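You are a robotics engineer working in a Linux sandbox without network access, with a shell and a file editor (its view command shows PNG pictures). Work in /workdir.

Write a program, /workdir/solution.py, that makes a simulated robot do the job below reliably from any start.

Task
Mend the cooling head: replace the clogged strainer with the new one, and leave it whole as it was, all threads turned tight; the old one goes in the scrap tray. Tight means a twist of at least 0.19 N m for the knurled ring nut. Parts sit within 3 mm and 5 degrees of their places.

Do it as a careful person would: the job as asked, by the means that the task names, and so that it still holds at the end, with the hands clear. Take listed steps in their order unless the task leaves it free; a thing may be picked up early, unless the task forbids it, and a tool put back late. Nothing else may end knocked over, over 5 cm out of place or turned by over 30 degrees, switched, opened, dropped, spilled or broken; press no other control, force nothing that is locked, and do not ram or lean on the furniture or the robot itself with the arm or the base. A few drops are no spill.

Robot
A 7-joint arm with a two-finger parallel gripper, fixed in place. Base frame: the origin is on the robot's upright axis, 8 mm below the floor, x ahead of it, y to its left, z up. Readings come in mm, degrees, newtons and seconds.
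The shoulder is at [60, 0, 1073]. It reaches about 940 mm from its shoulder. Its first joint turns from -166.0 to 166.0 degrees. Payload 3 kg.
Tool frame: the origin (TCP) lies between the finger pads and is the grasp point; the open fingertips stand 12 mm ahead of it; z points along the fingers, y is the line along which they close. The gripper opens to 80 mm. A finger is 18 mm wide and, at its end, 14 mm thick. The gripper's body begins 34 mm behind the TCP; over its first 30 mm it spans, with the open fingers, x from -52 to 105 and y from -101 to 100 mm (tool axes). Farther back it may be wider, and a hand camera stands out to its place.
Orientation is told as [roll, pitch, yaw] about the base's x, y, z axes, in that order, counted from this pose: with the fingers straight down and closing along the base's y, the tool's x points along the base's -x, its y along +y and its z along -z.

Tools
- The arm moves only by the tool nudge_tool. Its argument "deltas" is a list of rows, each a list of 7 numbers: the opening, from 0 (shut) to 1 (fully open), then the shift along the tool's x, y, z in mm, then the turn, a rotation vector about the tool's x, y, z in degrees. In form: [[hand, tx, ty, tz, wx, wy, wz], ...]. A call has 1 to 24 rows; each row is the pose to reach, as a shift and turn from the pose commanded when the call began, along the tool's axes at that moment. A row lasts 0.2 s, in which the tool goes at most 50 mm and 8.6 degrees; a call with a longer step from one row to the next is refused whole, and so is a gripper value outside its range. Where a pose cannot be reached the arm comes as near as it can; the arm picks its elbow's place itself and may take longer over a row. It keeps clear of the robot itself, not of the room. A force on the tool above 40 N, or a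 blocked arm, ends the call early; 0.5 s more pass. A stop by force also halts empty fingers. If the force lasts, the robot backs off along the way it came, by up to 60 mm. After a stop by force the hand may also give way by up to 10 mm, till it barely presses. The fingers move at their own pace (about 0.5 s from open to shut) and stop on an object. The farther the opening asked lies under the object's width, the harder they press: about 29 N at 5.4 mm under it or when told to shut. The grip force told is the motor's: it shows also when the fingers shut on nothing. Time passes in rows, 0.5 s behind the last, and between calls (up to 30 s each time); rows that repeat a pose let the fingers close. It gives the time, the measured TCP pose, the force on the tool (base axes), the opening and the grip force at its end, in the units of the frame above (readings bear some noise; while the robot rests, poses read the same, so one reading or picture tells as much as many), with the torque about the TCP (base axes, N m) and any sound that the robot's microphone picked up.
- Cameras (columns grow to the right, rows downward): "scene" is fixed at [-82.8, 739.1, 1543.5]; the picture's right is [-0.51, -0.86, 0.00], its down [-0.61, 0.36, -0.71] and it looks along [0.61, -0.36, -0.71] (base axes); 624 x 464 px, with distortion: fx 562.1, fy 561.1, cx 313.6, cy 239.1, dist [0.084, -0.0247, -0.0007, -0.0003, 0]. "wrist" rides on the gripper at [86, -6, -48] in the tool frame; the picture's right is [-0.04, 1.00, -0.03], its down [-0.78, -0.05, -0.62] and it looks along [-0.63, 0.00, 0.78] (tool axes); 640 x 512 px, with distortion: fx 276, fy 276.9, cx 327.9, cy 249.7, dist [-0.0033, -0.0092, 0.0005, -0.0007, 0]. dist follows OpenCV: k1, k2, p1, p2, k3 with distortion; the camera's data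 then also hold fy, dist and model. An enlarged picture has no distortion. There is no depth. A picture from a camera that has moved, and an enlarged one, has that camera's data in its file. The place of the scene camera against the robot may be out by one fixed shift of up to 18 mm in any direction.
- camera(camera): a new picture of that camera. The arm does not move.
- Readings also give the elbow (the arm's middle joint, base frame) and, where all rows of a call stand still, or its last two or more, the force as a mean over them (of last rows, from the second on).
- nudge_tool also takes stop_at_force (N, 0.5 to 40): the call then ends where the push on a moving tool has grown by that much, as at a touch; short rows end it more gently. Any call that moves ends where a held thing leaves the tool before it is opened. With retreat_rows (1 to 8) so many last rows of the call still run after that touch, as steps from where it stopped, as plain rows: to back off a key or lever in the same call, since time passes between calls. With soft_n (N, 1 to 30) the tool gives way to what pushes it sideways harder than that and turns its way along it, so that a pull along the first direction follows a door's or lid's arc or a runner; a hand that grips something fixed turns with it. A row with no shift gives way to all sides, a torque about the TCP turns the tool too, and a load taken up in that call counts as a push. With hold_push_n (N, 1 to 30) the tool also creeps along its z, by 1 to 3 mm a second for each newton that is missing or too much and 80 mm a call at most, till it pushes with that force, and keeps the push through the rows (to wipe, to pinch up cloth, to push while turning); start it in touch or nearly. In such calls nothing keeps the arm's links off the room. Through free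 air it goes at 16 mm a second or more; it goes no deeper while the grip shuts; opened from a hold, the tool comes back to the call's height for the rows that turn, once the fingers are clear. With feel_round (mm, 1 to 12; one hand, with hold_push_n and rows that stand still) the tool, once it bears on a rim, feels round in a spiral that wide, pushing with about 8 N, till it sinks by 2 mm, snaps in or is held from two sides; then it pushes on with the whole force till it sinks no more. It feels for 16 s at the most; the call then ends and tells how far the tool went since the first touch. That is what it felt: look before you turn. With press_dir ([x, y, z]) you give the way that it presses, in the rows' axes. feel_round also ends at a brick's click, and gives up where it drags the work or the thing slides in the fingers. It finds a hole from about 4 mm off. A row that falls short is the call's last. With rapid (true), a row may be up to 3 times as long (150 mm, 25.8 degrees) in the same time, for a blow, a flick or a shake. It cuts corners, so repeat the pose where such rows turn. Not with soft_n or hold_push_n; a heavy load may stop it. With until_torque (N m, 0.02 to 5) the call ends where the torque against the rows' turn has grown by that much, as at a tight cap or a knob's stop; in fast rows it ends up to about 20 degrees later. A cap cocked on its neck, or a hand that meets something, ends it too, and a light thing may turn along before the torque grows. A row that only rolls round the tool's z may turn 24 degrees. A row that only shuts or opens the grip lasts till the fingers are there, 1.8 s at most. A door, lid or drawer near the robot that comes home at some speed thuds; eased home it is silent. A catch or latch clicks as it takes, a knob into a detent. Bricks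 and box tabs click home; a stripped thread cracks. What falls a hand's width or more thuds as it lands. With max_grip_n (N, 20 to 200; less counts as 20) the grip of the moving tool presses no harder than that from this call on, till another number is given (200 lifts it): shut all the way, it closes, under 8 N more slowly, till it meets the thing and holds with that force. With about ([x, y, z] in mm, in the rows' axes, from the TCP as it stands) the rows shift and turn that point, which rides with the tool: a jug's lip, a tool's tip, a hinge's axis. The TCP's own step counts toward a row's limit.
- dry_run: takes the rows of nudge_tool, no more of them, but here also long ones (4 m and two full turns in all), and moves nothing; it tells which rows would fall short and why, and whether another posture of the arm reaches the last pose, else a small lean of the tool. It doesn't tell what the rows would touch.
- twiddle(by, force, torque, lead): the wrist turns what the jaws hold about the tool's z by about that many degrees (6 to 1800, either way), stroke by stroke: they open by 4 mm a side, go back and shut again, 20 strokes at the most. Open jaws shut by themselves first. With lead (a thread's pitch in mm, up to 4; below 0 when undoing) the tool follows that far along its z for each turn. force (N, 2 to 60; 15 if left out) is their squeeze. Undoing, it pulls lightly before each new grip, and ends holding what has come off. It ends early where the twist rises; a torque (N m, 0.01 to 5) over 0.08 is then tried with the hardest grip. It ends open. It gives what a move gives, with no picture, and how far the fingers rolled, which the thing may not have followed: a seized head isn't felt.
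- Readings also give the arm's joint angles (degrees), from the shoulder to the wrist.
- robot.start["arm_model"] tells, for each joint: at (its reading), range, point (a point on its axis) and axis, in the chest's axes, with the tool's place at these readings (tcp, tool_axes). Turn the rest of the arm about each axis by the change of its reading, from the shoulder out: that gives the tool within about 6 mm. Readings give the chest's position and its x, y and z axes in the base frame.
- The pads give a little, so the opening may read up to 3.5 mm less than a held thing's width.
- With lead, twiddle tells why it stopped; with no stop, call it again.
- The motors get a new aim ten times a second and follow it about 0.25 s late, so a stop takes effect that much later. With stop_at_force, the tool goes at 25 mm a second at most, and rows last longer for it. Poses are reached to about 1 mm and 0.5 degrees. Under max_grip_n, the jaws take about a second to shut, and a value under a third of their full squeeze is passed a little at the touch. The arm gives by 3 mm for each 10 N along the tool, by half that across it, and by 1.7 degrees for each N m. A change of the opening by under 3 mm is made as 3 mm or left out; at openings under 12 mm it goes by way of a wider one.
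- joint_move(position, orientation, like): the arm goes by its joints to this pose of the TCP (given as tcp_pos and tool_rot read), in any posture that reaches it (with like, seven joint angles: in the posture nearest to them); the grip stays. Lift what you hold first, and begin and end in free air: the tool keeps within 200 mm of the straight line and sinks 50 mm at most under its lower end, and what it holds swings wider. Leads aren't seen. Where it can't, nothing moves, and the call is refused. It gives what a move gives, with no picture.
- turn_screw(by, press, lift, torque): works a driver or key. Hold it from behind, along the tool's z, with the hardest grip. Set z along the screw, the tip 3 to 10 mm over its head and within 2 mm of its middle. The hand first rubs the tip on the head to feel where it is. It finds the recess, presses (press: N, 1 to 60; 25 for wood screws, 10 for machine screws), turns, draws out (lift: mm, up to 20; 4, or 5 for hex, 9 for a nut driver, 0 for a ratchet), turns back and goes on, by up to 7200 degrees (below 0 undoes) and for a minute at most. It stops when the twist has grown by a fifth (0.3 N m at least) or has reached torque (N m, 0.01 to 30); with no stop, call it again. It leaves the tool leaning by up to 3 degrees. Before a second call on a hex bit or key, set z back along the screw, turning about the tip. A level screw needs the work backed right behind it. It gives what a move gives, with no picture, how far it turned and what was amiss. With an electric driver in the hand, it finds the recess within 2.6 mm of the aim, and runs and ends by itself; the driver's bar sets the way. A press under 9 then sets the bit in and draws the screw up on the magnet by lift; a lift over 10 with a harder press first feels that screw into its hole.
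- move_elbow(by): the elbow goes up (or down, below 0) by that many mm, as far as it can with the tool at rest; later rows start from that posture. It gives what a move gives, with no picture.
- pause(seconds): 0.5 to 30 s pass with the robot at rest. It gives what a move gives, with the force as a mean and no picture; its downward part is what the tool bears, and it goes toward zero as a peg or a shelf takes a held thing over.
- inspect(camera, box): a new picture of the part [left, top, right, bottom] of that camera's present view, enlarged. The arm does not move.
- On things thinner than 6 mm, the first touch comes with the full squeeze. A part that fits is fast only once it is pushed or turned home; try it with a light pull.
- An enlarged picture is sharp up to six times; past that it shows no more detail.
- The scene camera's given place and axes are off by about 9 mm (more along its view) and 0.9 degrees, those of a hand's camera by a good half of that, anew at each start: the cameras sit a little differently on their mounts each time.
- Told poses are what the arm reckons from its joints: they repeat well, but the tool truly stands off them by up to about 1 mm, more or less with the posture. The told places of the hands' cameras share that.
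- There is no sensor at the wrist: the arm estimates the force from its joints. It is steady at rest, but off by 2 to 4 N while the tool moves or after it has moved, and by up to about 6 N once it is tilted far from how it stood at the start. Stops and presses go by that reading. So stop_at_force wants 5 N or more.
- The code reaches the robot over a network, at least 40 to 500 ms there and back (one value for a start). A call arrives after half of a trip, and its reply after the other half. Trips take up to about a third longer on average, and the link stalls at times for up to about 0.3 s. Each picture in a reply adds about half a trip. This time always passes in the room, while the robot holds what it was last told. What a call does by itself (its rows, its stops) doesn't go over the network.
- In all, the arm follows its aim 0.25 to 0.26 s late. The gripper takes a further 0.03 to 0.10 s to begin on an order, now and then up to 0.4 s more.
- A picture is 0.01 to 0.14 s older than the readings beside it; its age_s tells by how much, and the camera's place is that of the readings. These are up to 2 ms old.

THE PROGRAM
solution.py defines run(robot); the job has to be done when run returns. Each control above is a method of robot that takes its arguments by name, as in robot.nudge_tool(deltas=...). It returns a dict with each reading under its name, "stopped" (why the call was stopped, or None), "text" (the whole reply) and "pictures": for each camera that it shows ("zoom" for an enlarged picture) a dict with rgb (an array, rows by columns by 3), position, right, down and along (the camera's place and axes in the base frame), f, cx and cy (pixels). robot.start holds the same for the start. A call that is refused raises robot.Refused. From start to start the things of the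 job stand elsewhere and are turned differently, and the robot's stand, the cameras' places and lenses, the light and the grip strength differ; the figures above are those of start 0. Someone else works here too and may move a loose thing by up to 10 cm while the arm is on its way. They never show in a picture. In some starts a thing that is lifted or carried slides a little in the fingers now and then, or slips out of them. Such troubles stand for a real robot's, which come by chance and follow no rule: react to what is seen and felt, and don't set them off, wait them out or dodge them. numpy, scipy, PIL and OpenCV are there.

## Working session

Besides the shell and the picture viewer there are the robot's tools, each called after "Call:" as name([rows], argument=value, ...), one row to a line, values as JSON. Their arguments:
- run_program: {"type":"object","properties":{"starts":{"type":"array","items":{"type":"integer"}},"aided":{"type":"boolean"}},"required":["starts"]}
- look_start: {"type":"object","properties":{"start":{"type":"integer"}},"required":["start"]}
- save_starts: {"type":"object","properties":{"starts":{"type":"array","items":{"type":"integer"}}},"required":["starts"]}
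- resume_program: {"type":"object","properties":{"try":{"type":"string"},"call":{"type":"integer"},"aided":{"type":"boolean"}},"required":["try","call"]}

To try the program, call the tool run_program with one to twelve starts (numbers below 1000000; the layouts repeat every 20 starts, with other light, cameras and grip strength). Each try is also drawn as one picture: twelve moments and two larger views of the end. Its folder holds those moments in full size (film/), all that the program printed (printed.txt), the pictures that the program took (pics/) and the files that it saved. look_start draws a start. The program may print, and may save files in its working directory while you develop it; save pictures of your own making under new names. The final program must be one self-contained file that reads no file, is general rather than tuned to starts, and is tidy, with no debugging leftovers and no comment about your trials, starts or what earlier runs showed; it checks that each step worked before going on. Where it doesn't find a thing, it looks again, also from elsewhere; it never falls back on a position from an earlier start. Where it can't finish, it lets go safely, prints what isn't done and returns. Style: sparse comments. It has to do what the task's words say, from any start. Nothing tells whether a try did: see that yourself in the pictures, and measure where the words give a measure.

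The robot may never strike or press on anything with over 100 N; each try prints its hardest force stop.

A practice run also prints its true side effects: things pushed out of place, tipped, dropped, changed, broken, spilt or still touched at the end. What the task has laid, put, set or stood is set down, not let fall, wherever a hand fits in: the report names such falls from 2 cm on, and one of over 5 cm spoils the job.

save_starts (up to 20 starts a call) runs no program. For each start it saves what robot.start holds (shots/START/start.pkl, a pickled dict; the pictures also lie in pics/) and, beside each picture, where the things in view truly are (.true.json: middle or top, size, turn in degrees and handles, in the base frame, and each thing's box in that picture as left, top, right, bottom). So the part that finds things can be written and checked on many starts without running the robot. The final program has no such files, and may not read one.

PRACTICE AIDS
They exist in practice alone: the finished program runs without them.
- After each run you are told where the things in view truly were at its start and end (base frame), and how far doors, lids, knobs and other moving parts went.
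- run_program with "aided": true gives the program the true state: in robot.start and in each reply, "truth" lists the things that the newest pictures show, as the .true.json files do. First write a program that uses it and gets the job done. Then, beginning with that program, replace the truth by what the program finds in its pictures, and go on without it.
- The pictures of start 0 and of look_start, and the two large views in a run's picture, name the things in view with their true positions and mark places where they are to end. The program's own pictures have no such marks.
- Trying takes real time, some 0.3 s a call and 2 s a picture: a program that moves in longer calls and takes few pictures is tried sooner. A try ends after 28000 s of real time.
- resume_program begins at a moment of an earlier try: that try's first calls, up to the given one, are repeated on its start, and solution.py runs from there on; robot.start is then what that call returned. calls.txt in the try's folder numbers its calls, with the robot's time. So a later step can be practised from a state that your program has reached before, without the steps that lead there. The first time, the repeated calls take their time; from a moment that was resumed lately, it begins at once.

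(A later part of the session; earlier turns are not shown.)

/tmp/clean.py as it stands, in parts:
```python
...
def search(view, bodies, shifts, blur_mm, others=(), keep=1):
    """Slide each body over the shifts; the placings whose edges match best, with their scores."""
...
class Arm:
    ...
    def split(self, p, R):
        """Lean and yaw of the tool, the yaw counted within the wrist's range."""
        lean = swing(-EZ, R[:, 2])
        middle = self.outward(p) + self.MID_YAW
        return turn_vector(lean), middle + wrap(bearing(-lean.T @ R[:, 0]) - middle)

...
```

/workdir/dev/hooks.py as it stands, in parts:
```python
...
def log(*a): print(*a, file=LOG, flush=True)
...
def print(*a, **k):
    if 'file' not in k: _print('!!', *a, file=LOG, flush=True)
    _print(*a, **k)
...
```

Call:
run_program(starts=[120,121,122,123,124,125,126,127,128,129,130,131])

```text
start 120: the program ran to its end; ended at 398 s after 270 calls; force stops 0; side effects: none; picture: runs/031_start120/film.png
truly, at the start (base frame, mm): new strainer middle [743.0, 298.0, 743.0], turned 171.0 degrees; water cap middle [650.0, 318.0, 821.0], turned -57.0 degrees; knurled ring nut middle [650.0, 318.0, 801.0], turned -57.0 degrees; scrap tray top [685.0, 175.0, 732.0], turned -121.0 degrees
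truly, at the end (base frame, mm): water cap middle [651.0, 318.0, 821.0], turned -57.0 degrees; knurled ring nut middle [650.0, 318.0, 801.0], turned -156.0 degrees; clogged strainer middle [686.0, 175.0, 747.0], turned -57.0 degrees; scrap tray top [686.0, 176.0, 732.0], turned -121.0 degrees; scrap tray middle [686.0, 176.0, 741.0], turned -121.0 degrees; brown mailer tuck flap middle [821.0, 394.0, 729.0], turned to -0.0 degrees (shut 90.0, open 0.0)
truly, parts that move: brown mailer tuck flap turns from 90 (shut) to 0 (open) degrees: -0 at the start, -0 to -0 on the way, -0 at the end; brown mailer right lid wing turns from 90 (shut) to 0 (open) degrees: 0 at the start, 0 to 0 on the way, 0 at the end; brown mailer lid turns from 90 (shut) to 0 (open) degrees: -0 at the start, -0 to -0 on the way, -0 at the end; brown mailer left lid wing turns from 90 (shut) to 0 (open) degrees: 0 at the start, 0 to 0 on the way, 0 at the end; brown mailer right back ear turns from 90 (shut) to 0 (open) degrees: 0 at the start, 0 to 0 on the way, 0 at the end; brown mailer back wall turns from 90 (shut) to 0 (open) degrees: -0 at the start, -0 to -0 on the way, -0 at the end; brown mailer left back ear turns from 90 (shut) to 0 (open) degrees: 0 at the start, 0 to 0 on the way, 0 at the end; brown mailer right outer wall turns from 90 (shut) to 0 (open) degrees: -0 at the start, -0 to -0 on the way, -0 at the end
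Done: the new strainer is in, the head is closed and tight, the old strainer is in the tray.

start 121: the program ran to its end; ended at 465 s after 280 calls; force stops 0; side effects: none; picture: runs/031_start121/film.png
truly, at the start (base frame, mm): new strainer middle [596.0, 221.0, 733.0], turned 13.0 degrees; water cap middle [597.0, 340.0, 814.0], turned -46.0 degrees; knurled ring nut middle [597.0, 340.0, 794.0], turned -46.0 degrees; scrap tray top [785.0, 145.0, 721.0], turned -60.0 degrees; leaflet middle [436.0, 698.0, 850.0], turned -37.0 degrees
truly, at the end (base frame, mm): water cap middle [597.0, 341.0, 814.0], turned -45.0 degrees; knurled ring nut middle [597.0, 340.0, 794.0], turned 168.0 degrees; clogged strainer middle [785.0, 143.0, 736.0], turned -62.0 degrees; scrap tray top [785.0, 145.0, 721.0], turned -60.0 degrees; brown mailer tuck flap middle [702.0, 474.0, 718.0], turned to -0.0 degrees (shut 90.0, open 0.0)
truly, parts that move: brown mailer tuck flap turns from 90 (shut) to 0 (open) degrees: -0 at the start, -0 to -0 on the way, -0 at the end; brown mailer lid turns from 90 (shut) to 0 (open) degrees: -0 at the start, -0 to -0 on the way, -0 at the end; brown mailer left lid wing turns from 90 (shut) to 0 (open) degrees: 0 at the start, 0 to 0 on the way, 0 at the end; brown mailer right lid wing turns from 90 (shut) to 0 (open) degrees: 0 at the start, 0 to 0 on the way, 0 at the end; brown mailer back wall turns from 90 (shut) to 0 (open) degrees: -0 at the start, -0 to -0 on the way, -0 at the end; brown mailer left back ear turns from 90 (shut) to 0 (open) degrees: 0 at the start, 0 to 0 on the way, 0 at the end; brown mailer right back ear turns from 90 (shut) to 0 (open) degrees: 0 at the start, 0 to 0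 on the way, 0 at the end; brown mailer right outer wall turns from 90 (shut) to 0 (open) degrees: -0 at the start, -0 to -0 on the way, -0 at the end
Done: the new strainer is in, the head is closed and tight, the old strainer is in the tray.

start 122: the program ran to its end; ended at 621 s after 379 calls; force stops 0; side effects: none; picture: runs/031_start122/film.png
truly, at the start (base frame, mm): new strainer middle [659.0, 473.0, 740.0], turned -103.0 degrees; water cap middle [514.0, 510.0, 820.0], turned -32.0 degrees; knurled ring nut middle [514.0, 510.0, 800.0], turned -32.0 degrees; scrap tray top [717.0, 380.0, 728.0], turned -40.0 degrees; scrap tray middle [717.0, 380.0, 738.0], turned -40.0 degrees
truly, at the end (base frame, mm): water cap middle [514.0, 510.0, 820.0], turned -31.0 degrees; knurled ring nut middle [514.0, 510.0, 800.0], turned -55.0 degrees; clogged strainer middle [714.0, 376.0, 744.0], turned -32.0 degrees; scrap tray top [718.0, 381.0, 728.0], turned -40.0 degrees; brown mailer tuck flap middle [582.0, 641.0, 726.0], turned to -0.0 degrees (shut 90.0, open 0.0); scrap tray middle [718.0, 381.0, 738.0], turned -40.0 degrees
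truly, parts that move: brown mailer tuck flap turns from 90 (shut) to 0 (open) degrees: -0 at the start, -0 to -0 on the way, -0 at the end; brown mailer lid turns from 90 (shut) to 0 (open) degrees: -0 at the start, -0 to -0 on the way, -0 at the end; brown mailer left lid wing turns from 90 (shut) to 0 (open) degrees: 0 at the start, 0 to 0 on the way, 0 at the end; brown mailer right lid wing turns from 90 (shut) to 0 (open) degrees: 0 at the start, 0 to 0 on the way, 0 at the end; brown mailer back wall turns from 90 (shut) to 0 (open) degrees: -0 at the start, -0 to -0 on the way, -0 at the end; brown mailer left back ear turns from 90 (shut) to 0 (open) degrees: 0 at the start, 0 to 0 on the way, 0 at the end; brown mailer right back ear turns from 90 (shut) to 0 (open) degrees: 0 at the start, 0 to 0 on the way, 0 at the end; brown mailer right outer wall turns from 90 (shut) to 0 (open) degrees: -0 at the start, -0 to -0 on the way, -0 at the end
Done: the new strainer is in, the head is closed and tight, the old strainer is in the tray.

start 123: the program ran to its end; ended at 674 s after 392 calls; force stops 0; side effects: none; picture: runs/031_start123/film.png
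truly, at the start (base frame, mm): new strainer middle [840.0, -66.0, 743.0], turned 79.0 degrees; water cap middle [767.0, 9.0, 823.0], turned -82.0 degrees; knurled ring nut middle [767.0, 9.0, 803.0], turned -82.0 degrees; scrap tray top [757.0, -214.0, 731.0], turned 88.0 degrees
truly, at the end (base frame, mm): water cap middle [767.0, 8.0, 823.0], turned -82.0 degrees; knurled ring nut middle [767.0, 9.0, 803.0], turned 71.0 degrees; clogged strainer middle [756.0, -213.0, 747.0], turned -97.0 degrees; scrap tray top [757.0, -214.0, 731.0], turned 88.0 degrees; scrap tray middle [757.0, -214.0, 741.0], turned 88.0 degrees; brown mailer tuck flap middle [926.0, 41.0, 729.0], turned to -0.0 degrees (shut 90.0, open 0.0)
truly, parts that move: brown mailer tuck flap turns from 90 (shut) to 0 (open) degrees: -0 at the start, -0 to -0 on the way, -0 at the end; brown mailer lid turns from 90 (shut) to 0 (open) degrees: -0 at the start, -0 to -0 on the way, -0 at the end; brown mailer right lid wing turns from 90 (shut) to 0 (open) degrees: 0 at the start, 0 to 0 on the way, 0 at the end; brown mailer left lid wing turns from 90 (shut) to 0 (open) degrees: 0 at the start, 0 to 0 on the way, 0 at the end; brown mailer back wall turns from 90 (shut) to 0 (open) degrees: -0 at the start, -0 to -0 on the way, -0 at the end; brown mailer right back ear turns from 90 (shut) to 0 (open) degrees: 0 at the start, 0 to 0 on the way, 0 at the end; brown mailer left back ear turns from 90 (shut) to 0 (open) degrees: 0 at the start, 0 to 0 on the way, 0 at the end; brown mailer right outer wall turns from 90 (shut) to 0 (open) degrees: -0 at the start, -0 to -0 on the way, -0 at the end
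Trying again: the ring nut slipped out of the fingers.
Trying again: the new strainer slipped out of the fingers.
Done: the new strainer is in, the head is closed and tight, the old strainer is in the tray.

start 124: the program ran to its end; ended at 525 s after 307 calls; force stops 0; side effects: none; picture: runs/031_start124/film.png
truly, at the start (base frame, mm): new strainer middle [602.0, 389.0, 738.0], turned 78.0 degrees; water cap middle [481.0, 426.0, 820.0], turned -41.0 degrees; knurled ring nut middle [481.0, 426.0, 800.0], turned -41.0 degrees; scrap tray top [659.0, 232.0, 727.0], turned -58.0 degrees
truly, at the end (base frame, mm): water cap middle [481.0, 426.0, 820.0], turned -40.0 degrees; knurled ring nut middle [481.0, 426.0, 800.0], turned -138.0 degrees; clogged strainer middle [659.0, 230.0, 742.0], turned -58.0 degrees; scrap tray top [660.0, 232.0, 727.0], turned -58.0 degrees; brown mailer tuck flap middle [598.0, 513.0, 724.0], turned to -0.0 degrees (shut 90.0, open 0.0); scrap tray middle [660.0, 232.0, 736.0], turned -58.0 degrees
truly, parts that move: brown mailer tuck flap turns from 90 (shut) to 0 (open) degrees: -0 at the start, -0 to -0 on the way, -0 at the end; brown mailer lid turns from 90 (shut) to 0 (open) degrees: -0 at the start, -0 to -0 on the way, -0 at the end; brown mailer right lid wing turns from 90 (shut) to 0 (open) degrees: 0 at the start, 0 to 0 on the way, 0 at the end; brown mailer left lid wing turns from 90 (shut) to 0 (open) degrees: 0 at the start, 0 to 0 on the way, 0 at the end; brown mailer back wall turns from 90 (shut) to 0 (open) degrees: -0 at the start, -0 to -0 on the way, -0 at the end; brown mailer right back ear turns from 90 (shut) to 0 (open) degrees: 0 at the start, 0 to 0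 on the way, 0 at the end; brown mailer left back ear turns from 90 (shut) to 0 (open) degrees: 0 at the start, 0 to 0 on the way, 0 at the end; brown mailer right outer wall turns from 90 (shut) to 0 (open) degrees: -0 at the start, -0 to -0 on the way, -0 at the end
Done: the new strainer is in, the head is closed and tight, the old strainer is in the tray.

start 125: the program ran to its end; ended at 588 s after 384 calls; force stops 0; side effects: none; picture: runs/031_start125/film.png
truly, at the start (base frame, mm): new strainer middle [244.0, 766.0, 745.0], turned 152.0 degrees; water cap middle [165.0, 699.0, 826.0], turned 0.0 degrees; knurled ring nut middle [165.0, 699.0, 806.0], turned 0.0 degrees; scrap tray top [320.0, 646.0, 733.0], turned 154.0 degrees; scrap tray middle [320.0, 646.0, 743.0], turned 154.0 degrees
truly, at the end (base frame, mm): water cap middle [165.0, 699.0, 826.0], turned 0.0 degrees; knurled ring nut middle [165.0, 699.0, 806.0], turned 6.0 degrees; clogged strainer middle [319.0, 646.0, 749.0], turned -2.0 degrees; scrap tray top [320.0, 646.0, 733.0], turned 154.0 degrees; scrap tray middle [320.0, 646.0, 743.0], turned 154.0 degrees; brown mailer tuck flap middle [220.0, 834.0, 731.0], turned to -0.0 degrees (shut 90.0, open 0.0); brown mailer right lid wing middle [106.0, 880.0, 731.0], turned to 0.0 degrees (shut 90.0, open 0.0)
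truly, parts that move: brown mailer tuck flap turns from 90 (shut) to 0 (open) degrees: -0 at the start, -0 to -0 on the way, -0 at the end; brown mailer right lid wing turns from 90 (shut) to 0 (open) degrees: 0 at the start, 0 to 0 on the way, 0 at the end; brown mailer lid turns from 90 (shut) to 0 (open) degrees: -0 at the start, -0 to -0 on the way, -0 at the end; brown mailer left lid wing turns from 90 (shut) to 0 (open) degrees: 0 at the start, 0 to 0 on the way, 0 at the end; brown mailer right back ear turns from 90 (shut) to 0 (open) degrees: 0 at the start, 0 to 0 on the way, 0 at the end; brown mailer back wall turns from 90 (shut) to 0 (open) degrees: -0 at the start, -0 to -0 on the way, -0 at the end; brown mailer left back ear turns from 90 (shut) to 0 (open) degrees: 0 at the start, 0 to 0 on the way, 0 at the end; brown mailer right outer wall turns from 90 (shut) to 0 (open) degrees: -0 at the start, -0 to -0 on the way, -0 at the end
Done: the new strainer is in, the head is closed and tight, the old strainer is in the tray.

start 126: the program ran to its end; ended at 516 s after 279 calls; force stops 0; side effects: none; picture: runs/031_start126/film.png
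truly, at the start (base frame, mm): new strainer middle [531.0, 419.0, 732.0], turned 152.0 degrees; water cap middle [524.0, 539.0, 812.0], turned -39.0 degrees; knurled ring nut middle [524.0, 539.0, 792.0], turned -39.0 degrees; scrap tray top [690.0, 346.0, 721.0], turned 144.0 degrees
truly, at the end (base frame, mm): water cap middle [525.0, 539.0, 812.0], turned -39.0 degrees; knurled ring nut middle [524.0, 539.0, 792.0], turned 28.0 degrees; clogged strainer middle [689.0, 345.0, 736.0], turned -40.0 degrees; scrap tray top [690.0, 346.0, 721.0], turned 144.0 degrees; scrap tray middle [690.0, 346.0, 731.0], turned 144.0 degrees
truly, parts that move: brown mailer tuck flap turns from 90 (shut) to 0 (open) degrees: -0 at the start, -0 to -0 on the way, -0 at the end; brown mailer left lid wing turns from 90 (shut) to 0 (open) degrees: 0 at the start, 0 to 0 on the way, 0 at the end; brown mailer lid turns from 90 (shut) to 0 (open) degrees: -0 at the start, -0 to -0 on the way, -0 at the end; brown mailer left back ear turns from 90 (shut) to 0 (open) degrees: 0 at the start, 0 to 0 on the way, 0 at the end; brown mailer right lid wing turns from 90 (shut) to 0 (open) degrees: 0 at the start, 0 to 0 on the way, 0 at the end; brown mailer back wall turns from 90 (shut) to 0 (open) degrees: -0 at the start, -0 to -0 on the way, -0 at the end; brown mailer left wall top turns from 90 (shut) to 0 (open) degrees: 0 at the start, 0 to 0 on the way, 0 at the end; brown mailer left inner wall turns from 90 (shut) to 0 (open) degrees: 0 at the start, 0 to 0 on the way, 0 at the end
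Done: the new strainer is in, the head is closed and tight, the old strainer is in the tray.

start 127: the program ran to its end; ended at 596 s after 391 calls; force stops 0; side effects: none; picture: runs/031_start127/film.png
truly, at the start (base frame, mm): new strainer middle [562.0, 205.0, 733.0], turned 19.0 degrees; water cap middle [638.0, 247.0, 814.0], turned -52.0 degrees; knurled ring nut middle [638.0, 247.0, 794.0], turned -52.0 degrees; scrap tray top [777.0, 32.0, 721.0], turned -35.0 degrees
truly, at the end (base frame, mm): water cap middle [637.0, 247.0, 814.0], turned -53.0 degrees; knurled ring nut middle [638.0, 247.0, 794.0], turned -27.0 degrees; clogged strainer middle [777.0, 32.0, 736.0], turned -52.0 degrees; scrap tray top [778.0, 32.0, 721.0], turned -35.0 degrees; scrap tray middle [778.0, 32.0, 730.0], turned -35.0 degrees
truly, parts that move: brown mailer tuck flap turns from 90 (shut) to 0 (open) degrees: -0 at the start, -0 to -0 on the way, -0 at the end; brown mailer lid turns from 90 (shut) to 0 (open) degrees: -0 at the start, -0 to -0 on the way, -0 at the end; brown mailer right lid wing turns from 90 (shut) to 0 (open) degrees: 0 at the start, 0 to 0 on the way, 0 at the end; brown mailer left lid wing turns from 90 (shut) to 0 (open) degrees: 0 at the start, 0 to 0 on the way, 0 at the end; brown mailer back wall turns from 90 (shut) to 0 (open) degrees: -0 at the start, -0 to -0 on the way, -0 at the end; brown mailer right back ear turns from 90 (shut) to 0 (open) degrees: 0 at the start, 0 to 0 on the way, 0 at the end; brown mailer left back ear turns from 90 (shut) to 0 (open) degrees: 0 at the start, 0 to 0 on the way, 0 at the end; brown mailer left outer wall turns from 90 (shut) to 0 (open) degrees: -0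 at the start, -0 to -0 on the way, -0 at the end
Done: the new strainer is in, the head is closed and tight, the old strainer is in the tray.

start 128: the program ran to its end; ended at 462 s after 302 calls; force stops 0; side effects: none; picture: runs/031_start128/film.png
truly, at the start (base frame, mm): new strainer middle [753.0, 318.0, 735.0], turned -12.0 degrees; water cap middle [619.0, 394.0, 813.0], turned -42.0 degrees; knurled ring nut middle [619.0, 394.0, 793.0], turned -42.0 degrees; scrap tray top [800.0, 221.0, 724.0], turned -34.0 degrees; brown mailer tuck flap middle [689.0, 502.0, 722.0], turned to -0.0 degrees (shut 90.0, open 0.0)
truly, at the end (base frame, mm): water cap middle [619.0, 393.0, 813.0], turned -42.0 degrees; knurled ring nut middle [619.0, 394.0, 793.0], turned 30.0 degrees; clogged strainer middle [798.0, 222.0, 739.0], turned -44.0 degrees; scrap tray top [800.0, 221.0, 724.0], turned -34.0 degrees; brown mailer tuck flap middle [689.0, 502.0, 722.0], turned to -0.0 degrees (shut 90.0, open 0.0); scrap tray middle [800.0, 221.0, 734.0], turned -34.0 degrees
truly, parts that move: brown mailer tuck flap turns from 90 (shut) to 0 (open) degrees: -0 at the start, -0 to -0 on the way, -0 at the end; brown mailer lid turns from 90 (shut) to 0 (open) degrees: -0 at the start, -0 to -0 on the way, -0 at the end; brown mailer left lid wing turns from 90 (shut) to 0 (open) degrees: 0 at the start, 0 to 0 on the way, 0 at the end; brown mailer right lid wing turns from 90 (shut) to 0 (open) degrees: 0 at the start, 0 to 0 on the way, 0 at the end; brown mailer back wall turns from 90 (shut) to 0 (open) degrees: -0 at the start, -0 to -0 on the way, -0 at the end; brown mailer left back ear turns from 90 (shut) to 0 (open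) degrees: 0 at the start, 0 to 0 on the way, 0 at the end; brown mailer right back ear turns from 90 (shut) to 0 (open) degrees: 0 at the start, 0 to 0 on the way, 0 at the end; brown mailer left outer wall turns from 90 (shut) to 0 (open) degrees: -0 at the start, -0 to -0 on the way, -0 at the end
Trying again: the cap slipped out of the fingers.
Done: the new strainer is in, the head is closed and tight, the old strainer is in the tray.

start 129: the program ran to its end; ended at 515 s after 309 calls; force stops 0; side effects: none; picture: runs/031_start129/film.png
truly, at the start (base frame, mm): new strainer middle [494.0, 301.0, 734.0], turned 153.0 degrees; water cap middle [475.0, 434.0, 816.0], turned -32.0 degrees; knurled ring nut middle [475.0, 434.0, 796.0], turned -32.0 degrees; scrap tray top [626.0, 292.0, 722.0], turned 149.0 degrees
truly, at the end (base frame, mm): water cap middle [475.0, 434.0, 816.0], turned -32.0 degrees; knurled ring nut middle [475.0, 434.0, 796.0], turned -43.0 degrees; clogged strainer middle [626.0, 291.0, 738.0], turned -33.0 degrees; scrap tray top [627.0, 292.0, 722.0], turned 149.0 degrees; scrap tray middle [627.0, 292.0, 732.0], turned 149.0 degrees; brown mailer tuck flap middle [567.0, 560.0, 720.0], turned to -0.0 degrees (shut 90.0, open 0.0)
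truly, parts that move: brown mailer tuck flap turns from 90 (shut) to 0 (open) degrees: -0 at the start, -0 to -0 on the way, -0 at the end; brown mailer lid turns from 90 (shut) to 0 (open) degrees: -0 at the start, -0 to -0 on the way, -0 at the end; brown mailer right lid wing turns from 90 (shut) to 0 (open) degrees: 0 at the start, 0 to 0 on the way, 0 at the end; brown mailer left lid wing turns from 90 (shut) to 0 (open) degrees: 0 at the start, 0 to 0 on the way, 0 at the end; brown mailer back wall turns from 90 (shut) to 0 (open) degrees: -0 at the start, -0 to -0 on the way, -0 at the end; brown mailer right back ear turns from 90 (shut) to 0 (open) degrees: 0 at the start, 0 to 0 on the way, 0 at the end; brown mailer left back ear turns from 90 (shut) to 0 (open) degrees: 0 at the start, 0 to 0 on the way, 0 at the end; brown mailer right outer wall turns from 90 (shut) to 0 (open) degrees: -0 at the start, -0 to -0 on the way, -0 at the end
Done: the new strainer is in, the head is closed and tight, the old strainer is in the tray.

start 130: the program ran to its end; ended at 508 s after 297 calls; force stops 0; side effects: none; picture: runs/031_start130/film.png
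truly, at the start (base frame, mm): new strainer middle [647.0, 205.0, 741.0], turned -113.0 degrees; water cap middle [667.0, 327.0, 825.0], turned -54.0 degrees; knurled ring nut middle [667.0, 327.0, 804.0], turned -54.0 degrees; scrap tray top [703.0, 134.0, 729.0], turned 113.0 degrees; leaflet middle [599.0, 714.0, 858.0], turned -45.0 degrees
truly, at the end (base frame, mm): water cap middle [668.0, 327.0, 825.0], turned -54.0 degrees; knurled ring nut middle [667.0, 327.0, 804.0], turned 164.0 degrees; clogged strainer middle [705.0, 131.0, 745.0], turned -69.0 degrees; scrap tray top [704.0, 134.0, 729.0], turned 113.0 degrees; scrap tray middle [704.0, 134.0, 739.0], turned 113.0 degrees
truly, parts that move: brown mailer tuck flap turns from 90 (shut) to 0 (open) degrees: -0 at the start, -0 to -0 on the way, -0 at the end; brown mailer right lid wing turns from 90 (shut) to 0 (open) degrees: 0 at the start, 0 to 0 on the way, 0 at the end; brown mailer lid turns from 90 (shut) to 0 (open) degrees: -0 at the start, -0 to -0 on the way, -0 at the end; brown mailer left lid wing turns from 90 (shut) to 0 (open) degrees: 0 at the start, 0 to 0 on the way, 0 at the end; brown mailer back wall turns from 90 (shut) to 0 (open) degrees: -0 at the start, -0 to -0 on the way, -0 at the end; brown mailer right back ear turns from 90 (shut) to 0 (open) degrees: 0 at the start, 0 to 0 on the way, 0 at the end; brown mailer left back ear turns from 90 (shut) to 0 (open) degrees: 0 at the start, 0 to 0 on the way, 0 at the end; brown mailer left outer wall turns from 90 (shut) to 0 (open) degrees: -0 at the start, -0 to -0 on the way, -0 at the end
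Done: the new strainer is in, the head is closed and tight, the old strainer is in the tray.

start 131: the program ran to its end; ended at 450 s after 278 calls; force stops 0; side effects: none; picture: runs/031_start131/film.png
truly, at the start (base frame, mm): new strainer middle [618.0, 374.0, 739.0], turned -8.0 degrees; water cap middle [537.0, 437.0, 818.0], turned -42.0 degrees; knurled ring nut middle [537.0, 437.0, 798.0], turned -42.0 degrees; scrap tray top [641.0, 265.0, 727.0], turned -65.0 degrees
truly, at the end (base frame, mm): water cap middle [537.0, 437.0, 818.0], turned -41.0 degrees; knurled ring nut middle [537.0, 437.0, 798.0], turned -137.0 degrees; clogged strainer middle [642.0, 263.0, 743.0], turned -61.0 degrees; scrap tray top [641.0, 265.0, 727.0], turned -65.0 degrees; scrap tray middle [641.0, 265.0, 737.0], turned -65.0 degrees; brown mailer tuck flap middle [595.0, 551.0, 725.0], turned to -0.0 degrees (shut 90.0, open 0.0)
truly, parts that move: brown mailer tuck flap turns from 90 (shut) to 0 (open) degrees: -0 at the start, -0 to -0 on the way, -0 at the end; brown mailer lid turns from 90 (shut) to 0 (open) degrees: -0 at the start, -0 to -0 on the way, -0 at the end; brown mailer left lid wing turns from 90 (shut) to 0 (open) degrees: 0 at the start, 0 to 0 on the way, 0 at the end; brown mailer right lid wing turns from 90 (shut) to 0 (open) degrees: 0 at the start, 0 to 0 on the way, 0 at the end; brown mailer back wall turns from 90 (shut) to 0 (open) degrees: -0 at the start, -0 to -0 on the way, -0 at the end; brown mailer left back ear turns from 90 (shut) to 0 (open) degrees: 0 at the start, 0 to 0 on the way, 0 at the end; brown mailer right back ear turns from 90 (shut) to 0 (open) degrees: 0 at the start, 0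 to 0 on the way, 0 at the end; brown mailer left outer wall turns from 90 (shut) to 0 (open) degrees: -0 at the start, -0 to -0 on the way, -0 at the end
Done: the new strainer is in, the head is closed and tight, the old strainer is in the tray.
```

```bash
cd /workdir && python3 - <<'E'
import re,glob,ast,collections
res=collections.defaultdict(list)
for d in sorted(glob.glob('runs/*')):
    try: T=open(d+'/log.txt').read()
    except: continue
    if 'pull_up True' not in T: continue
    seq=[]
    for l in T.split('\n'):
        m=re.match(r'\s+#(\d+) pic (\d+) (\S*) (\[.*)',l)
        if m:
            try: tt=ast.literal_eval(m.group(4))
            except: continue
            for t in tt:
                if t[0].startswith('knurl'): seq.append((m.group(3),t[1][2],t[2]))
    mounts=[s for s in seq if 'mount' in s[0]]
    if seq and mounts: res[int(re.search(r'start(\d+)',d).group(1))%20].append(f"{d[5:8]}: {seq[0][2]:.0f}@{seq[0][1]:.0f} put {mounts[-1][2]:.0f} end {seq[-1][2]:.0f}@{seq[-1][1]:.0f} d{(mounts[-1][2]-seq[-1][2])%360:.0f}")
for k in sorted(res): print(k,' | '.join(res[k]))
E
```

```text
0 012: -57@801 put 18 end -156@801 d174
1 019: -46@794 put -153 end -13@794 d220
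2 012: -32@800 put -76 end -55@800 d339 | 013: -32@800 put -76 end -56@800 d340 | 015: -32@800 put -77 end -56@800 d339 | 019: -32@800 put -178 end -157@800 d339
3 014: -82@803 put -127 end 145@803 d88 | 019: -82@803 put -127 end 146@803 d87
4 013: -41@800 put -87 end -138@800 d51 | 015: -41@800 put -86 end -139@800 d53
5 013: 0@806 put -45 end 5@806 d310 | 017: 0@806 put -45 end 5@806 d310
6 015: -39@792 put 19 end 27@792 d352
7 013: -52@794 put 149 end -26@794 d175 | 016: -52@794 put 144 end -27@794 d171
8 013: -42@793 put -102 end 15@793 d243
9 019: -32@796 put 165 end -46@796 d211
10 013: -54@804 put 21 end 164@804 d217 | 016: -54@804 put 22 end 164@804 d218
11 013: -42@798 put 32 end -138@798 d170
13 013: -127@791 put -172 end -116@791 d304 | 017: -127@791 put -156 end -100@791 d304
14 013: -42@790 put -87 end 3@790 d270 | 019: -42@790 put -83 end 6@790 d271
15 012: -47@807 put 157 end -17@807 d174
16 013: -48@800 put -92 end 0@800 d268 | 019: -48@800 put 179 end -89@800 d268
17 012: -42@801 put 34 end -177@801 d211
18 013: -47@788 put 147 end -5@788 d152
19 017: -60@798 put -73 end -13@798 d300
```

```bash
cd /workdir/dev && python3 - <<'E'
for f in ('p1_vision.py','p2_colour.py','p3_arm.py','p4_job.py'):
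    s=open(f).read().strip('\n'); open(f,'w').write('\n\n'+s+'\n')
s=open('p0_head.py').read().strip('\n'); open('p0_head.py','w').write(s+'\n')
E
cat inject.py; sed -i 's/^SEED *= *5/SEED = 11/' inject.py; grep -n "SEED" inject.py; ./build hooks.py inject.py
```

```text
# ---- development: injected drops
_rng = None
_send = Arm.send
DROPS = {}
def _send_drop(self, rows, p, R, **limits):
    global _rng
    job = SPY.job
    if _rng is None: _rng = np.random.default_rng(int(abs(sum(SPY.start['tcp_pos']) * 1000 + SPY.start['pictures']['wrist']['f'] * 1000)) + SEED)
    part = job.held
    d = norm(p - self.p)
    if part and d > 20 and limits.get('stop_at_force', 99) > 12 and DROPS.get(part.name, 0) < 1 and _rng.random() < PROB:
        DROPS[part.name] = DROPS.get(part.name, 0) + 1
        k = int(_rng.integers(0, len(rows)))
        rows = [list(r) for r in (rows + [rows[-1]] * 2)[:k + 3]]
        for r in rows[k:]: r[0] = min(1.0, (self.gap() + 14) / 80)
        log('!! INJECT', part.name, 'row', k, 'from', self.p, 'to', p)
        self.robot.nudge_tool(deltas=rows[:24])
        self.state = self.robot.nudge_tool(deltas=[[0, 0, 0, 0, 0, 0, 0]] * 3)
        if self.gap() > job.least_gap: DROPS[part.name] -= 1
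        self.p, self.R = self.pose()
        return False
    return _send(self, rows, p, R, **limits)
Arm.send = _send_drop
SEED, PROB = 5, 0.14
9:    if _rng is None: _rng = np.random.default_rng(int(abs(sum(SPY.start['tcp_pos']) * 1000 + SPY.start['pictures']['wrist']['f'] * 1000)) + SEED)
25:SEED, PROB = 5, 0.14
```

```bash
cd /workdir/dev && sed -i 's/^SEED, PROB = 5, 0.14/SEED, PROB = 11, 0.12/; s/\b_send\b/_send0/g' inject.py && ./build hooks.py inject.py
```

```text
(no output)
```

Call:
run_program(starts=[40,44,45,46,48,50,52,53,57,58], aided=true)

```text
start 40: the program ran to its end; ended at 503 s after 307 calls; force stops 0; side effects: none; picture: runs/032_start40/film.png
truly, at the start (base frame, mm): new strainer middle [743.0, 298.0, 743.0], turned 171.0 degrees; water cap middle [651.0, 318.0, 821.0], turned -57.0 degrees; knurled ring nut middle [651.0, 318.0, 801.0], turned -57.0 degrees; scrap tray top [685.0, 175.0, 732.0], turned -121.0 degrees; scrap tray middle [685.0, 175.0, 741.0], turned -121.0 degrees
truly, at the end (base frame, mm): water cap middle [651.0, 318.0, 821.0], turned -57.0 degrees; knurled ring nut middle [651.0, 318.0, 801.0], turned -156.0 degrees; clogged strainer middle [685.0, 174.0, 747.0], turned -91.0 degrees; scrap tray top [686.0, 175.0, 732.0], turned -121.0 degrees; scrap tray middle [686.0, 175.0, 741.0], turned -121.0 degrees; brown mailer tuck flap middle [821.0, 394.0, 729.0], turned to -0.0 degrees (shut 90.0, open 0.0)
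truly, parts that move: brown mailer tuck flap turns from 90 (shut) to 0 (open) degrees: -0 at the start, -0 to -0 on the way, -0 at the end; brown mailer right lid wing turns from 90 (shut) to 0 (open) degrees: 0 at the start, 0 to 0 on the way, 0 at the end; brown mailer lid turns from 90 (shut) to 0 (open) degrees: -0 at the start, -0 to -0 on the way, -0 at the end; brown mailer left lid wing turns from 90 (shut) to 0 (open) degrees: 0 at the start, 0 to 0 on the way, 0 at the end; brown mailer right back ear turns from 90 (shut) to 0 (open) degrees: 0 at the start, 0 to 0 on the way, 0 at the end; brown mailer back wall turns from 90 (shut) to 0 (open) degrees: -0 at the start, -0 to -0 on the way, -0 at the end; brown mailer left back ear turns from 90 (shut) to 0 (open) degrees: 0 at the start, 0 to 0 on the way, 0 at the end; brown mailer right outer wall turns from 90 (shut) to 0 (open) degrees: -0 at the start, -0 to -0 on the way, -0 at the end
Trying again: the cap slipped out of the fingers.
Done: the new strainer is in, the head is closed and tight, the old strainer is in the tray.

start 44: the program ran to its end; ended at 806 s after 546 calls; force stops 0; side effects: none; picture: runs/032_start44/film.png
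truly, at the start (base frame, mm): new strainer middle [602.0, 389.0, 738.0], turned 78.0 degrees; water cap middle [481.0, 426.0, 820.0], turned -41.0 degrees; knurled ring nut middle [481.0, 426.0, 800.0], turned -41.0 degrees; scrap tray top [659.0, 232.0, 727.0], turned -58.0 degrees
truly, at the end (base frame, mm): water cap middle [481.0, 426.0, 820.0], turned -41.0 degrees; knurled ring nut middle [481.0, 426.0, 800.0], turned -136.0 degrees; clogged strainer middle [663.0, 239.0, 738.0], turned -114.0 degrees; scrap tray top [660.0, 232.0, 727.0], turned -58.0 degrees; brown mailer tuck flap middle [598.0, 513.0, 724.0], turned to -0.0 degrees (shut 90.0, open 0.0); scrap tray middle [660.0, 232.0, 736.0], turned -58.0 degrees
truly, parts that move: brown mailer tuck flap turns from 90 (shut) to 0 (open) degrees: -0 at the start, -0 to -0 on the way, -0 at the end; brown mailer lid turns from 90 (shut) to 0 (open) degrees: -0 at the start, -0 to -0 on the way, -0 at the end; brown mailer right lid wing turns from 90 (shut) to 0 (open) degrees: 0 at the start, 0 to 0 on the way, 0 at the end; brown mailer left lid wing turns from 90 (shut) to 0 (open) degrees: 0 at the start, 0 to 0 on the way, 0 at the end; brown mailer back wall turns from 90 (shut) to 0 (open) degrees: -0 at the start, -0 to -0 on the way, -0 at the end; brown mailer right back ear turns from 90 (shut) to 0 (open) degrees: 0 at the start, 0 to 0 on the way, 0 at the end; brown mailer left back ear turns from 90 (shut) to 0 (open) degrees: 0 at the start, 0 to 0 on the way, 0 at the end; brown mailer right outer wall turns from 90 (shut) to 0 (open) degrees: -0 at the start, -0 to -0 on the way, -0 at the end
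Trying again: the clogged strainer slipped out of the fingers.
Trying again: the cap slipped out of the fingers.
Trying again: the ring nut slipped out of the fingers.
Done: the new strainer is in, the head is closed and tight, the old strainer is in the tray.

start 45: the program ran to its end; ended at 495 s after 183 calls; force stops 0; side effects: ts cap on the floor; ts nut was dropped, not set down; picture: runs/032_start45/film.png
truly, at the start (base frame, mm): new strainer middle [244.0, 766.0, 745.0], turned 152.0 degrees; water cap middle [165.0, 699.0, 826.0], turned 0.0 degrees; knurled ring nut middle [165.0, 699.0, 806.0], turned 0.0 degrees; scrap tray top [320.0, 646.0, 733.0], turned 154.0 degrees; scrap tray middle [320.0, 646.0, 743.0], turned 154.0 degrees
truly, at the end (base frame, mm): new strainer middle [244.0, 766.0, 745.0], turned 152.0 degrees; knurled ring nut middle [248.0, 696.0, 737.0], turned -55.0 degrees; clogged strainer middle [164.0, 699.0, 807.0], turned -1.0 degrees; scrap tray top [332.0, 641.0, 733.0], turned 151.0 degrees; scrap tray middle [332.0, 641.0, 743.0], turned 151.0 degrees; brown mailer tuck flap middle [220.0, 834.0, 731.0], turned to -0.0 degrees (shut 90.0, open 0.0); brown mailer right lid wing middle [106.0, 880.0, 731.0], turned to 0.0 degrees (shut 90.0, open 0.0)
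truly, parts that move: brown mailer tuck flap turns from 90 (shut) to 0 (open) degrees: -0 at the start, -0 to -0 on the way, -0 at the end; brown mailer right lid wing turns from 90 (shut) to 0 (open) degrees: 0 at the start, 0 to 0 on the way, 0 at the end; brown mailer lid turns from 90 (shut) to 0 (open) degrees: -0 at the start, -0 to -0 on the way, -0 at the end; brown mailer left lid wing turns from 90 (shut) to 0 (open) degrees: 0 at the start, 0 to 0 on the way, 0 at the end; brown mailer right back ear turns from 90 (shut) to 0 (open) degrees: 0 at the start, 0 to 0 on the way, 0 at the end; brown mailer back wall turns from 90 (shut) to 0 (open) degrees: -0 at the start, -0 to -0 on the way, -0 at the end; brown mailer left back ear turns from 90 (shut) to 0 (open) degrees: 0 at the start, 0 to 0 on the way, 0 at the end; brown mailer right outer wall turns from 90 (shut) to 0 (open) degrees: -0 at the start, -0 to -0 on the way, -0 at the end
Trying again: the ring nut slipped out of the fingers.
Trying again: the cap slipped out of the fingers.
Stopped: the cap was not found. Not done: take the cap off; put the clogged strainer in the tray; fit the new strainer; refit the cap and tighten the ring nut.

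start 46: the program ran to its end; ended at 476 s after 304 calls; force stops 0; side effects: none; picture: runs/032_start46/film.png
truly, at the start (base frame, mm): new strainer middle [531.0, 419.0, 732.0], turned 152.0 degrees; water cap middle [524.0, 539.0, 812.0], turned -39.0 degrees; knurled ring nut middle [524.0, 539.0, 792.0], turned -39.0 degrees; scrap tray top [690.0, 346.0, 721.0], turned 144.0 degrees
truly, at the end (base frame, mm): water cap middle [525.0, 539.0, 812.0], turned -40.0 degrees; knurled ring nut middle [524.0, 539.0, 792.0], turned -75.0 degrees; clogged strainer middle [690.0, 347.0, 736.0], turned -40.0 degrees; scrap tray top [690.0, 347.0, 721.0], turned 144.0 degrees; scrap tray middle [690.0, 347.0, 731.0], turned 144.0 degrees
truly, parts that move: brown mailer tuck flap turns from 90 (shut) to 0 (open) degrees: -0 at the start, -0 to -0 on the way, -0 at the end; brown mailer left lid wing turns from 90 (shut) to 0 (open) degrees: 0 at the start, 0 to 0 on the way, 0 at the end; brown mailer lid turns from 90 (shut) to 0 (open) degrees: -0 at the start, -0 to -0 on the way, -0 at the end; brown mailer left back ear turns from 90 (shut) to 0 (open) degrees: 0 at the start, 0 to 0 on the way, 0 at the end; brown mailer right lid wing turns from 90 (shut) to 0 (open) degrees: 0 at the start, 0 to 0 on the way, 0 at the end; brown mailer back wall turns from 90 (shut) to 0 (open) degrees: -0 at the start, -0 to -0 on the way, -0 at the end; brown mailer left wall top turns from 90 (shut) to 0 (open) degrees: 0 at the start, 0 to 0 on the way, 0 at the end; brown mailer left inner wall turns from 90 (shut) to 0 (open) degrees: 0 at the start, 0 to 0 on the way, 0 at the end
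Trying again: the cap slipped out of the fingers.
Done: the new strainer is in, the head is closed and tight, the old strainer is in the tray.

start 48: the program ran to its end; ended at 617 s after 339 calls; force stops 0; side effects: none; picture: runs/032_start48/film.png
truly, at the start (base frame, mm): new strainer middle [753.0, 318.0, 735.0], turned -12.0 degrees; water cap middle [619.0, 394.0, 813.0], turned -42.0 degrees; knurled ring nut middle [619.0, 394.0, 793.0], turned -42.0 degrees; scrap tray top [800.0, 221.0, 724.0], turned -34.0 degrees
truly, at the end (base frame, mm): water cap middle [619.0, 394.0, 813.0], turned -42.0 degrees; knurled ring nut middle [619.0, 394.0, 793.0], turned 31.0 degrees; clogged strainer middle [801.0, 222.0, 739.0], turned -44.0 degrees; scrap tray top [801.0, 222.0, 724.0], turned -34.0 degrees; brown mailer tuck flap middle [689.0, 502.0, 722.0], turned to -0.0 degrees (shut 90.0, open 0.0); scrap tray middle [801.0, 222.0, 734.0], turned -34.0 degrees
truly, parts that move: brown mailer tuck flap turns from 90 (shut) to 0 (open) degrees: -0 at the start, -0 to -0 on the way, -0 at the end; brown mailer lid turns from 90 (shut) to 0 (open) degrees: -0 at the start, -0 to -0 on the way, -0 at the end; brown mailer left lid wing turns from 90 (shut) to 0 (open) degrees: 0 at the start, 0 to 0 on the way, 0 at the end; brown mailer right lid wing turns from 90 (shut) to 0 (open) degrees: 0 at the start, 0 to 0 on the way, 0 at the end; brown mailer back wall turns from 90 (shut) to 0 (open) degrees: -0 at the start, -0 to -0 on the way, -0 at the end; brown mailer left back ear turns from 90 (shut) to 0 (open) degrees: 0 at the start, 0 to 0 on the way, 0 at the end; brown mailer right back ear turns from 90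 (shut) to 0 (open) degrees: 0 at the start, 0 to 0 on the way, 0 at the end; brown mailer left outer wall turns from 90 (shut) to 0 (open) degrees: -0 at the start, -0 to -0 on the way, -0 at the end
Trying again: the cap slipped out of the fingers.
Trying again: the new strainer slipped out of the fingers.
Trying again: the ring nut slipped out of the fingers.
Done: the new strainer is in, the head is closed and tight, the old strainer is in the tray.

start 50: the program ran to its end; ended at 854 s after 559 calls; force stops 0; side effects: none; picture: runs/032_start50/film.png
truly, at the start (base frame, mm): new strainer middle [647.0, 205.0, 741.0], turned -113.0 degrees; water cap middle [667.0, 327.0, 825.0], turned -54.0 degrees; knurled ring nut middle [667.0, 327.0, 804.0], turned -54.0 degrees; scrap tray top [703.0, 134.0, 729.0], turned 113.0 degrees
truly, at the end (base frame, mm): water cap middle [667.0, 328.0, 825.0], turned -55.0 degrees; knurled ring nut middle [667.0, 327.0, 804.0], turned -46.0 degrees; clogged strainer middle [699.0, 132.0, 745.0], turned -135.0 degrees; scrap tray top [703.0, 134.0, 729.0], turned 113.0 degrees; scrap tray middle [703.0, 134.0, 739.0], turned 113.0 degrees
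truly, parts that move: brown mailer tuck flap turns from 90 (shut) to 0 (open) degrees: -0 at the start, -0 to -0 on the way, -0 at the end; brown mailer right lid wing turns from 90 (shut) to 0 (open) degrees: 0 at the start, 0 to 0 on the way, 0 at the end; brown mailer lid turns from 90 (shut) to 0 (open) degrees: -0 at the start, -0 to -0 on the way, -0 at the end; brown mailer left lid wing turns from 90 (shut) to 0 (open) degrees: 0 at the start, 0 to 0 on the way, 0 at the end; brown mailer back wall turns from 90 (shut) to 0 (open) degrees: -0 at the start, -0 to -0 on the way, -0 at the end; brown mailer right back ear turns from 90 (shut) to 0 (open) degrees: 0 at the start, 0 to 0 on the way, 0 at the end; brown mailer left back ear turns from 90 (shut) to 0 (open) degrees: 0 at the start, 0 to 0 on the way, 0 at the end
Trying again: the views of the head do not agree.
Trying again: the cap slipped out of the fingers.
Trying again: the clogged strainer slipped out of the fingers.
Trying again: the ring nut slipped out of the fingers.
Done: the new strainer is in, the head is closed and tight, the old strainer is in the tray.

start 52: the program ran to its end; ended at 1047 s after 466 calls; force stops 0; side effects: none; picture: runs/032_start52/film.png
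truly, at the start (base frame, mm): new strainer middle [620.0, -363.0, 736.0], turned 93.0 degrees; water cap middle [617.0, -216.0, 819.0], turned -99.0 degrees; knurled ring nut middle [617.0, -216.0, 799.0], turned -99.0 degrees; scrap tray top [502.0, -412.0, 724.0], turned -19.0 degrees; scrap tray middle [502.0, -412.0, 733.0], turned -19.0 degrees
truly, at the end (base frame, mm): water cap middle [617.0, -215.0, 819.0], turned -99.0 degrees; knurled ring nut middle [617.0, -216.0, 799.0], turned -147.0 degrees; clogged strainer middle [501.0, -411.0, 739.0], turned -100.0 degrees; scrap tray top [503.0, -412.0, 724.0], turned -19.0 degrees; scrap tray middle [503.0, -412.0, 733.0], turned -19.0 degrees; brown mailer tuck flap middle [738.0, -259.0, 721.0], turned to -0.0 degrees (shut 90.0, open 0.0)
truly, parts that move: brown mailer tuck flap turns from 90 (shut) to 0 (open) degrees: -0 at the start, -0 to -0 on the way, -0 at the end; brown mailer lid turns from 90 (shut) to 0 (open) degrees: -0 at the start, -0 to -0 on the way, -0 at the end; brown mailer right lid wing turns from 90 (shut) to 0 (open) degrees: 0 at the start, 0 to 0 on the way, 0 at the end; brown mailer left lid wing turns from 90 (shut) to 0 (open) degrees: 0 at the start, 0 to 0 on the way, 0 at the end; brown mailer back wall turns from 90 (shut) to 0 (open) degrees: -0 at the start, -0 to -0 on the way, -0 at the end; brown mailer right back ear turns from 90 (shut) to 0 (open) degrees: 0 at the start, 0 to 0 on the way, 0 at the end; brown mailer left back ear turns from 90 (shut) to 0 (open) degrees: 0 at the start, 0 to 0 on the way, 0 at the end; brown mailer right outer wall turns from 90 (shut) to 0 (open) degrees: -0 at the start, -0 to -0 on the way, -0 at the end
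Trying again: the cap slipped out of the fingers.
Trying again: the clogged strainer slipped out of the fingers.
Trying again: the ring nut slipped out of the fingers.
Done: the new strainer is in, the head is closed and tight, the old strainer is in the tray.

start 53: the program ran to its end; ended at 589 s after 394 calls; force stops 0; side effects: none; picture: runs/032_start53/film.png
truly, at the start (base frame, mm): new strainer middle [397.0, -485.0, 728.0], turned 126.0 degrees; water cap middle [441.0, -431.0, 811.0], turned -127.0 degrees; knurled ring nut middle [441.0, -431.0, 791.0], turned -127.0 degrees; scrap tray top [297.0, -620.0, 716.0], turned -129.0 degrees; scrap tray middle [297.0, -620.0, 725.0], turned -129.0 degrees
truly, at the end (base frame, mm): water cap middle [441.0, -431.0, 811.0], turned -127.0 degrees; knurled ring nut middle [441.0, -431.0, 791.0], turned -86.0 degrees; clogged strainer middle [296.0, -620.0, 732.0], turned -178.0 degrees; scrap tray top [298.0, -621.0, 716.0], turned -129.0 degrees; scrap tray middle [298.0, -621.0, 725.0], turned -129.0 degrees; brown mailer tuck flap middle [557.0, -576.0, 713.0], turned to -0.0 degrees (shut 90.0, open 0.0)
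truly, parts that move: brown mailer tuck flap turns from 90 (shut) to 0 (open) degrees: -0 at the start, -0 to -0 on the way, -0 at the end; brown mailer right lid wing turns from 90 (shut) to 0 (open) degrees: 0 at the start, 0 to 0 on the way, 0 at the end; brown mailer lid turns from 90 (shut) to 0 (open) degrees: -0 at the start, -0 to -0 on the way, -0 at the end; brown mailer left lid wing turns from 90 (shut) to 0 (open) degrees: 0 at the start, 0 to 0 on the way, 0 at the end; brown mailer right back ear turns from 90 (shut) to 0 (open) degrees: 0 at the start, 0 to 0 on the way, 0 at the end; brown mailer back wall turns from 90 (shut) to 0 (open) degrees: -0 at the start, -0 to -0 on the way, -0 at the end; brown mailer left back ear turns from 90 (shut) to 0 (open) degrees: 0 at the start, 0 to 0 on the way, 0 at the end; brown mailer right outer wall turns from 90 (shut) to 0 (open) degrees: -0 at the start, -0 to -0 on the way, -0 at the end
Trying again: the ring nut slipped out of the fingers.
Trying again: the clogged strainer slipped out of the fingers.
Done: the new strainer is in, the head is closed and tight, the old strainer is in the tray.

start 57: the program ran to its end; ended at 507 s after 293 calls; force stops 0; side effects: none; picture: runs/032_start57/film.png
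truly, at the start (base frame, mm): new strainer middle [556.0, 290.0, 738.0], turned -24.0 degrees; water cap middle [567.0, 396.0, 822.0], turned -42.0 degrees; knurled ring nut middle [567.0, 396.0, 801.0], turned -42.0 degrees; scrap tray top [674.0, 255.0, 726.0], turned 155.0 degrees; scrap tray middle [674.0, 255.0, 736.0], turned 155.0 degrees
truly, at the end (base frame, mm): water cap middle [567.0, 396.0, 822.0], turned -42.0 degrees; knurled ring nut middle [567.0, 396.0, 801.0], turned -174.0 degrees; clogged strainer middle [675.0, 255.0, 742.0], turned -42.0 degrees; scrap tray top [674.0, 255.0, 726.0], turned 155.0 degrees; scrap tray middle [674.0, 255.0, 736.0], turned 155.0 degrees
truly, parts that move: brown mailer tuck flap turns from 90 (shut) to 0 (open) degrees: -0 at the start, -0 to -0 on the way, -0 at the end; brown mailer right lid wing turns from 90 (shut) to 0 (open) degrees: 0 at the start, 0 to 0 on the way, 0 at the end; brown mailer lid turns from 90 (shut) to 0 (open) degrees: -0 at the start, -0 to -0 on the way, -0 at the end; brown mailer right back ear turns from 90 (shut) to 0 (open) degrees: 0 at the start, 0 to 0 on the way, 0 at the end; brown mailer left lid wing turns from 90 (shut) to 0 (open) degrees: 0 at the start, 0 to 0 on the way, 0 at the end; brown mailer back wall turns from 90 (shut) to 0 (open) degrees: -0 at the start, -0 to -0 on the way, -0 at the end; brown mailer right inner wall turns from 90 (shut) to 0 (open) degrees: 0 at the start, 0 to 0 on the way, 0 at the end; brown mailer right wall top turns from 90 (shut) to 0 (open) degrees: 0 at the start, 0 to 0 on the way, 0 at the end
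Trying again: the ring nut slipped out of the fingers.
Done: the new strainer is in, the head is closed and tight, the old strainer is in the tray.

start 58: the program ran to its end; ended at 512 s after 196 calls; force stops 0; side effects: ts cap on the floor; picture: runs/032_start58/film.png
truly, at the start (base frame, mm): new strainer middle [498.0, 432.0, 728.0], turned -155.0 degrees; water cap middle [575.0, 458.0, 808.0], turned -47.0 degrees; knurled ring nut middle [575.0, 458.0, 788.0], turned -47.0 degrees; scrap tray top [664.0, 273.0, 717.0], turned -90.0 degrees; scrap tray middle [664.0, 273.0, 726.0], turned -90.0 degrees
truly, at the end (base frame, mm): new strainer middle [498.0, 432.0, 728.0], turned -155.0 degrees; knurled ring nut middle [546.0, 348.0, 720.0], turned 176.0 degrees; clogged strainer middle [575.0, 458.0, 789.0], turned -49.0 degrees; scrap tray top [667.0, 272.0, 717.0], turned -89.0 degrees; scrap tray middle [667.0, 272.0, 726.0], turned -89.0 degrees; brown mailer tuck flap middle [706.0, 557.0, 714.0], turned to -0.0 degrees (shut 90.0, open 0.0)
truly, parts that move: brown mailer tuck flap turns from 90 (shut) to 0 (open) degrees: -0 at the start, -0 to -0 on the way, -0 at the end; brown mailer lid turns from 90 (shut) to 0 (open) degrees: -0 at the start, -0 to -0 on the way, -0 at the end; brown mailer right lid wing turns from 90 (shut) to 0 (open) degrees: 0 at the start, 0 to 0 on the way, 0 at the end; brown mailer left lid wing turns from 90 (shut) to 0 (open) degrees: 0 at the start, 0 to 0 on the way, 0 at the end; brown mailer back wall turns from 90 (shut) to 0 (open) degrees: -0 at the start, -0 to -0 on the way, -0 at the end; brown mailer right back ear turns from 90 (shut) to 0 (open) degrees: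 0 at the start, 0 to 0 on the way, 0 at the end; brown mailer left back ear turns from 90 (shut) to 0 (open) degrees: 0 at the start, 0 to 0 on the way, 0 at the end; brown mailer right outer wall turns from 90 (shut) to 0 (open) degrees: -0 at the start, -0 to -0 on the way, -0 at the end
Trying again: the cap slipped out of the fingers.
Stopped: the cap was not found. Not done: take the cap off; put the clogged strainer in the tray; fit the new strainer; refit the cap and tighten the ring nut.
```

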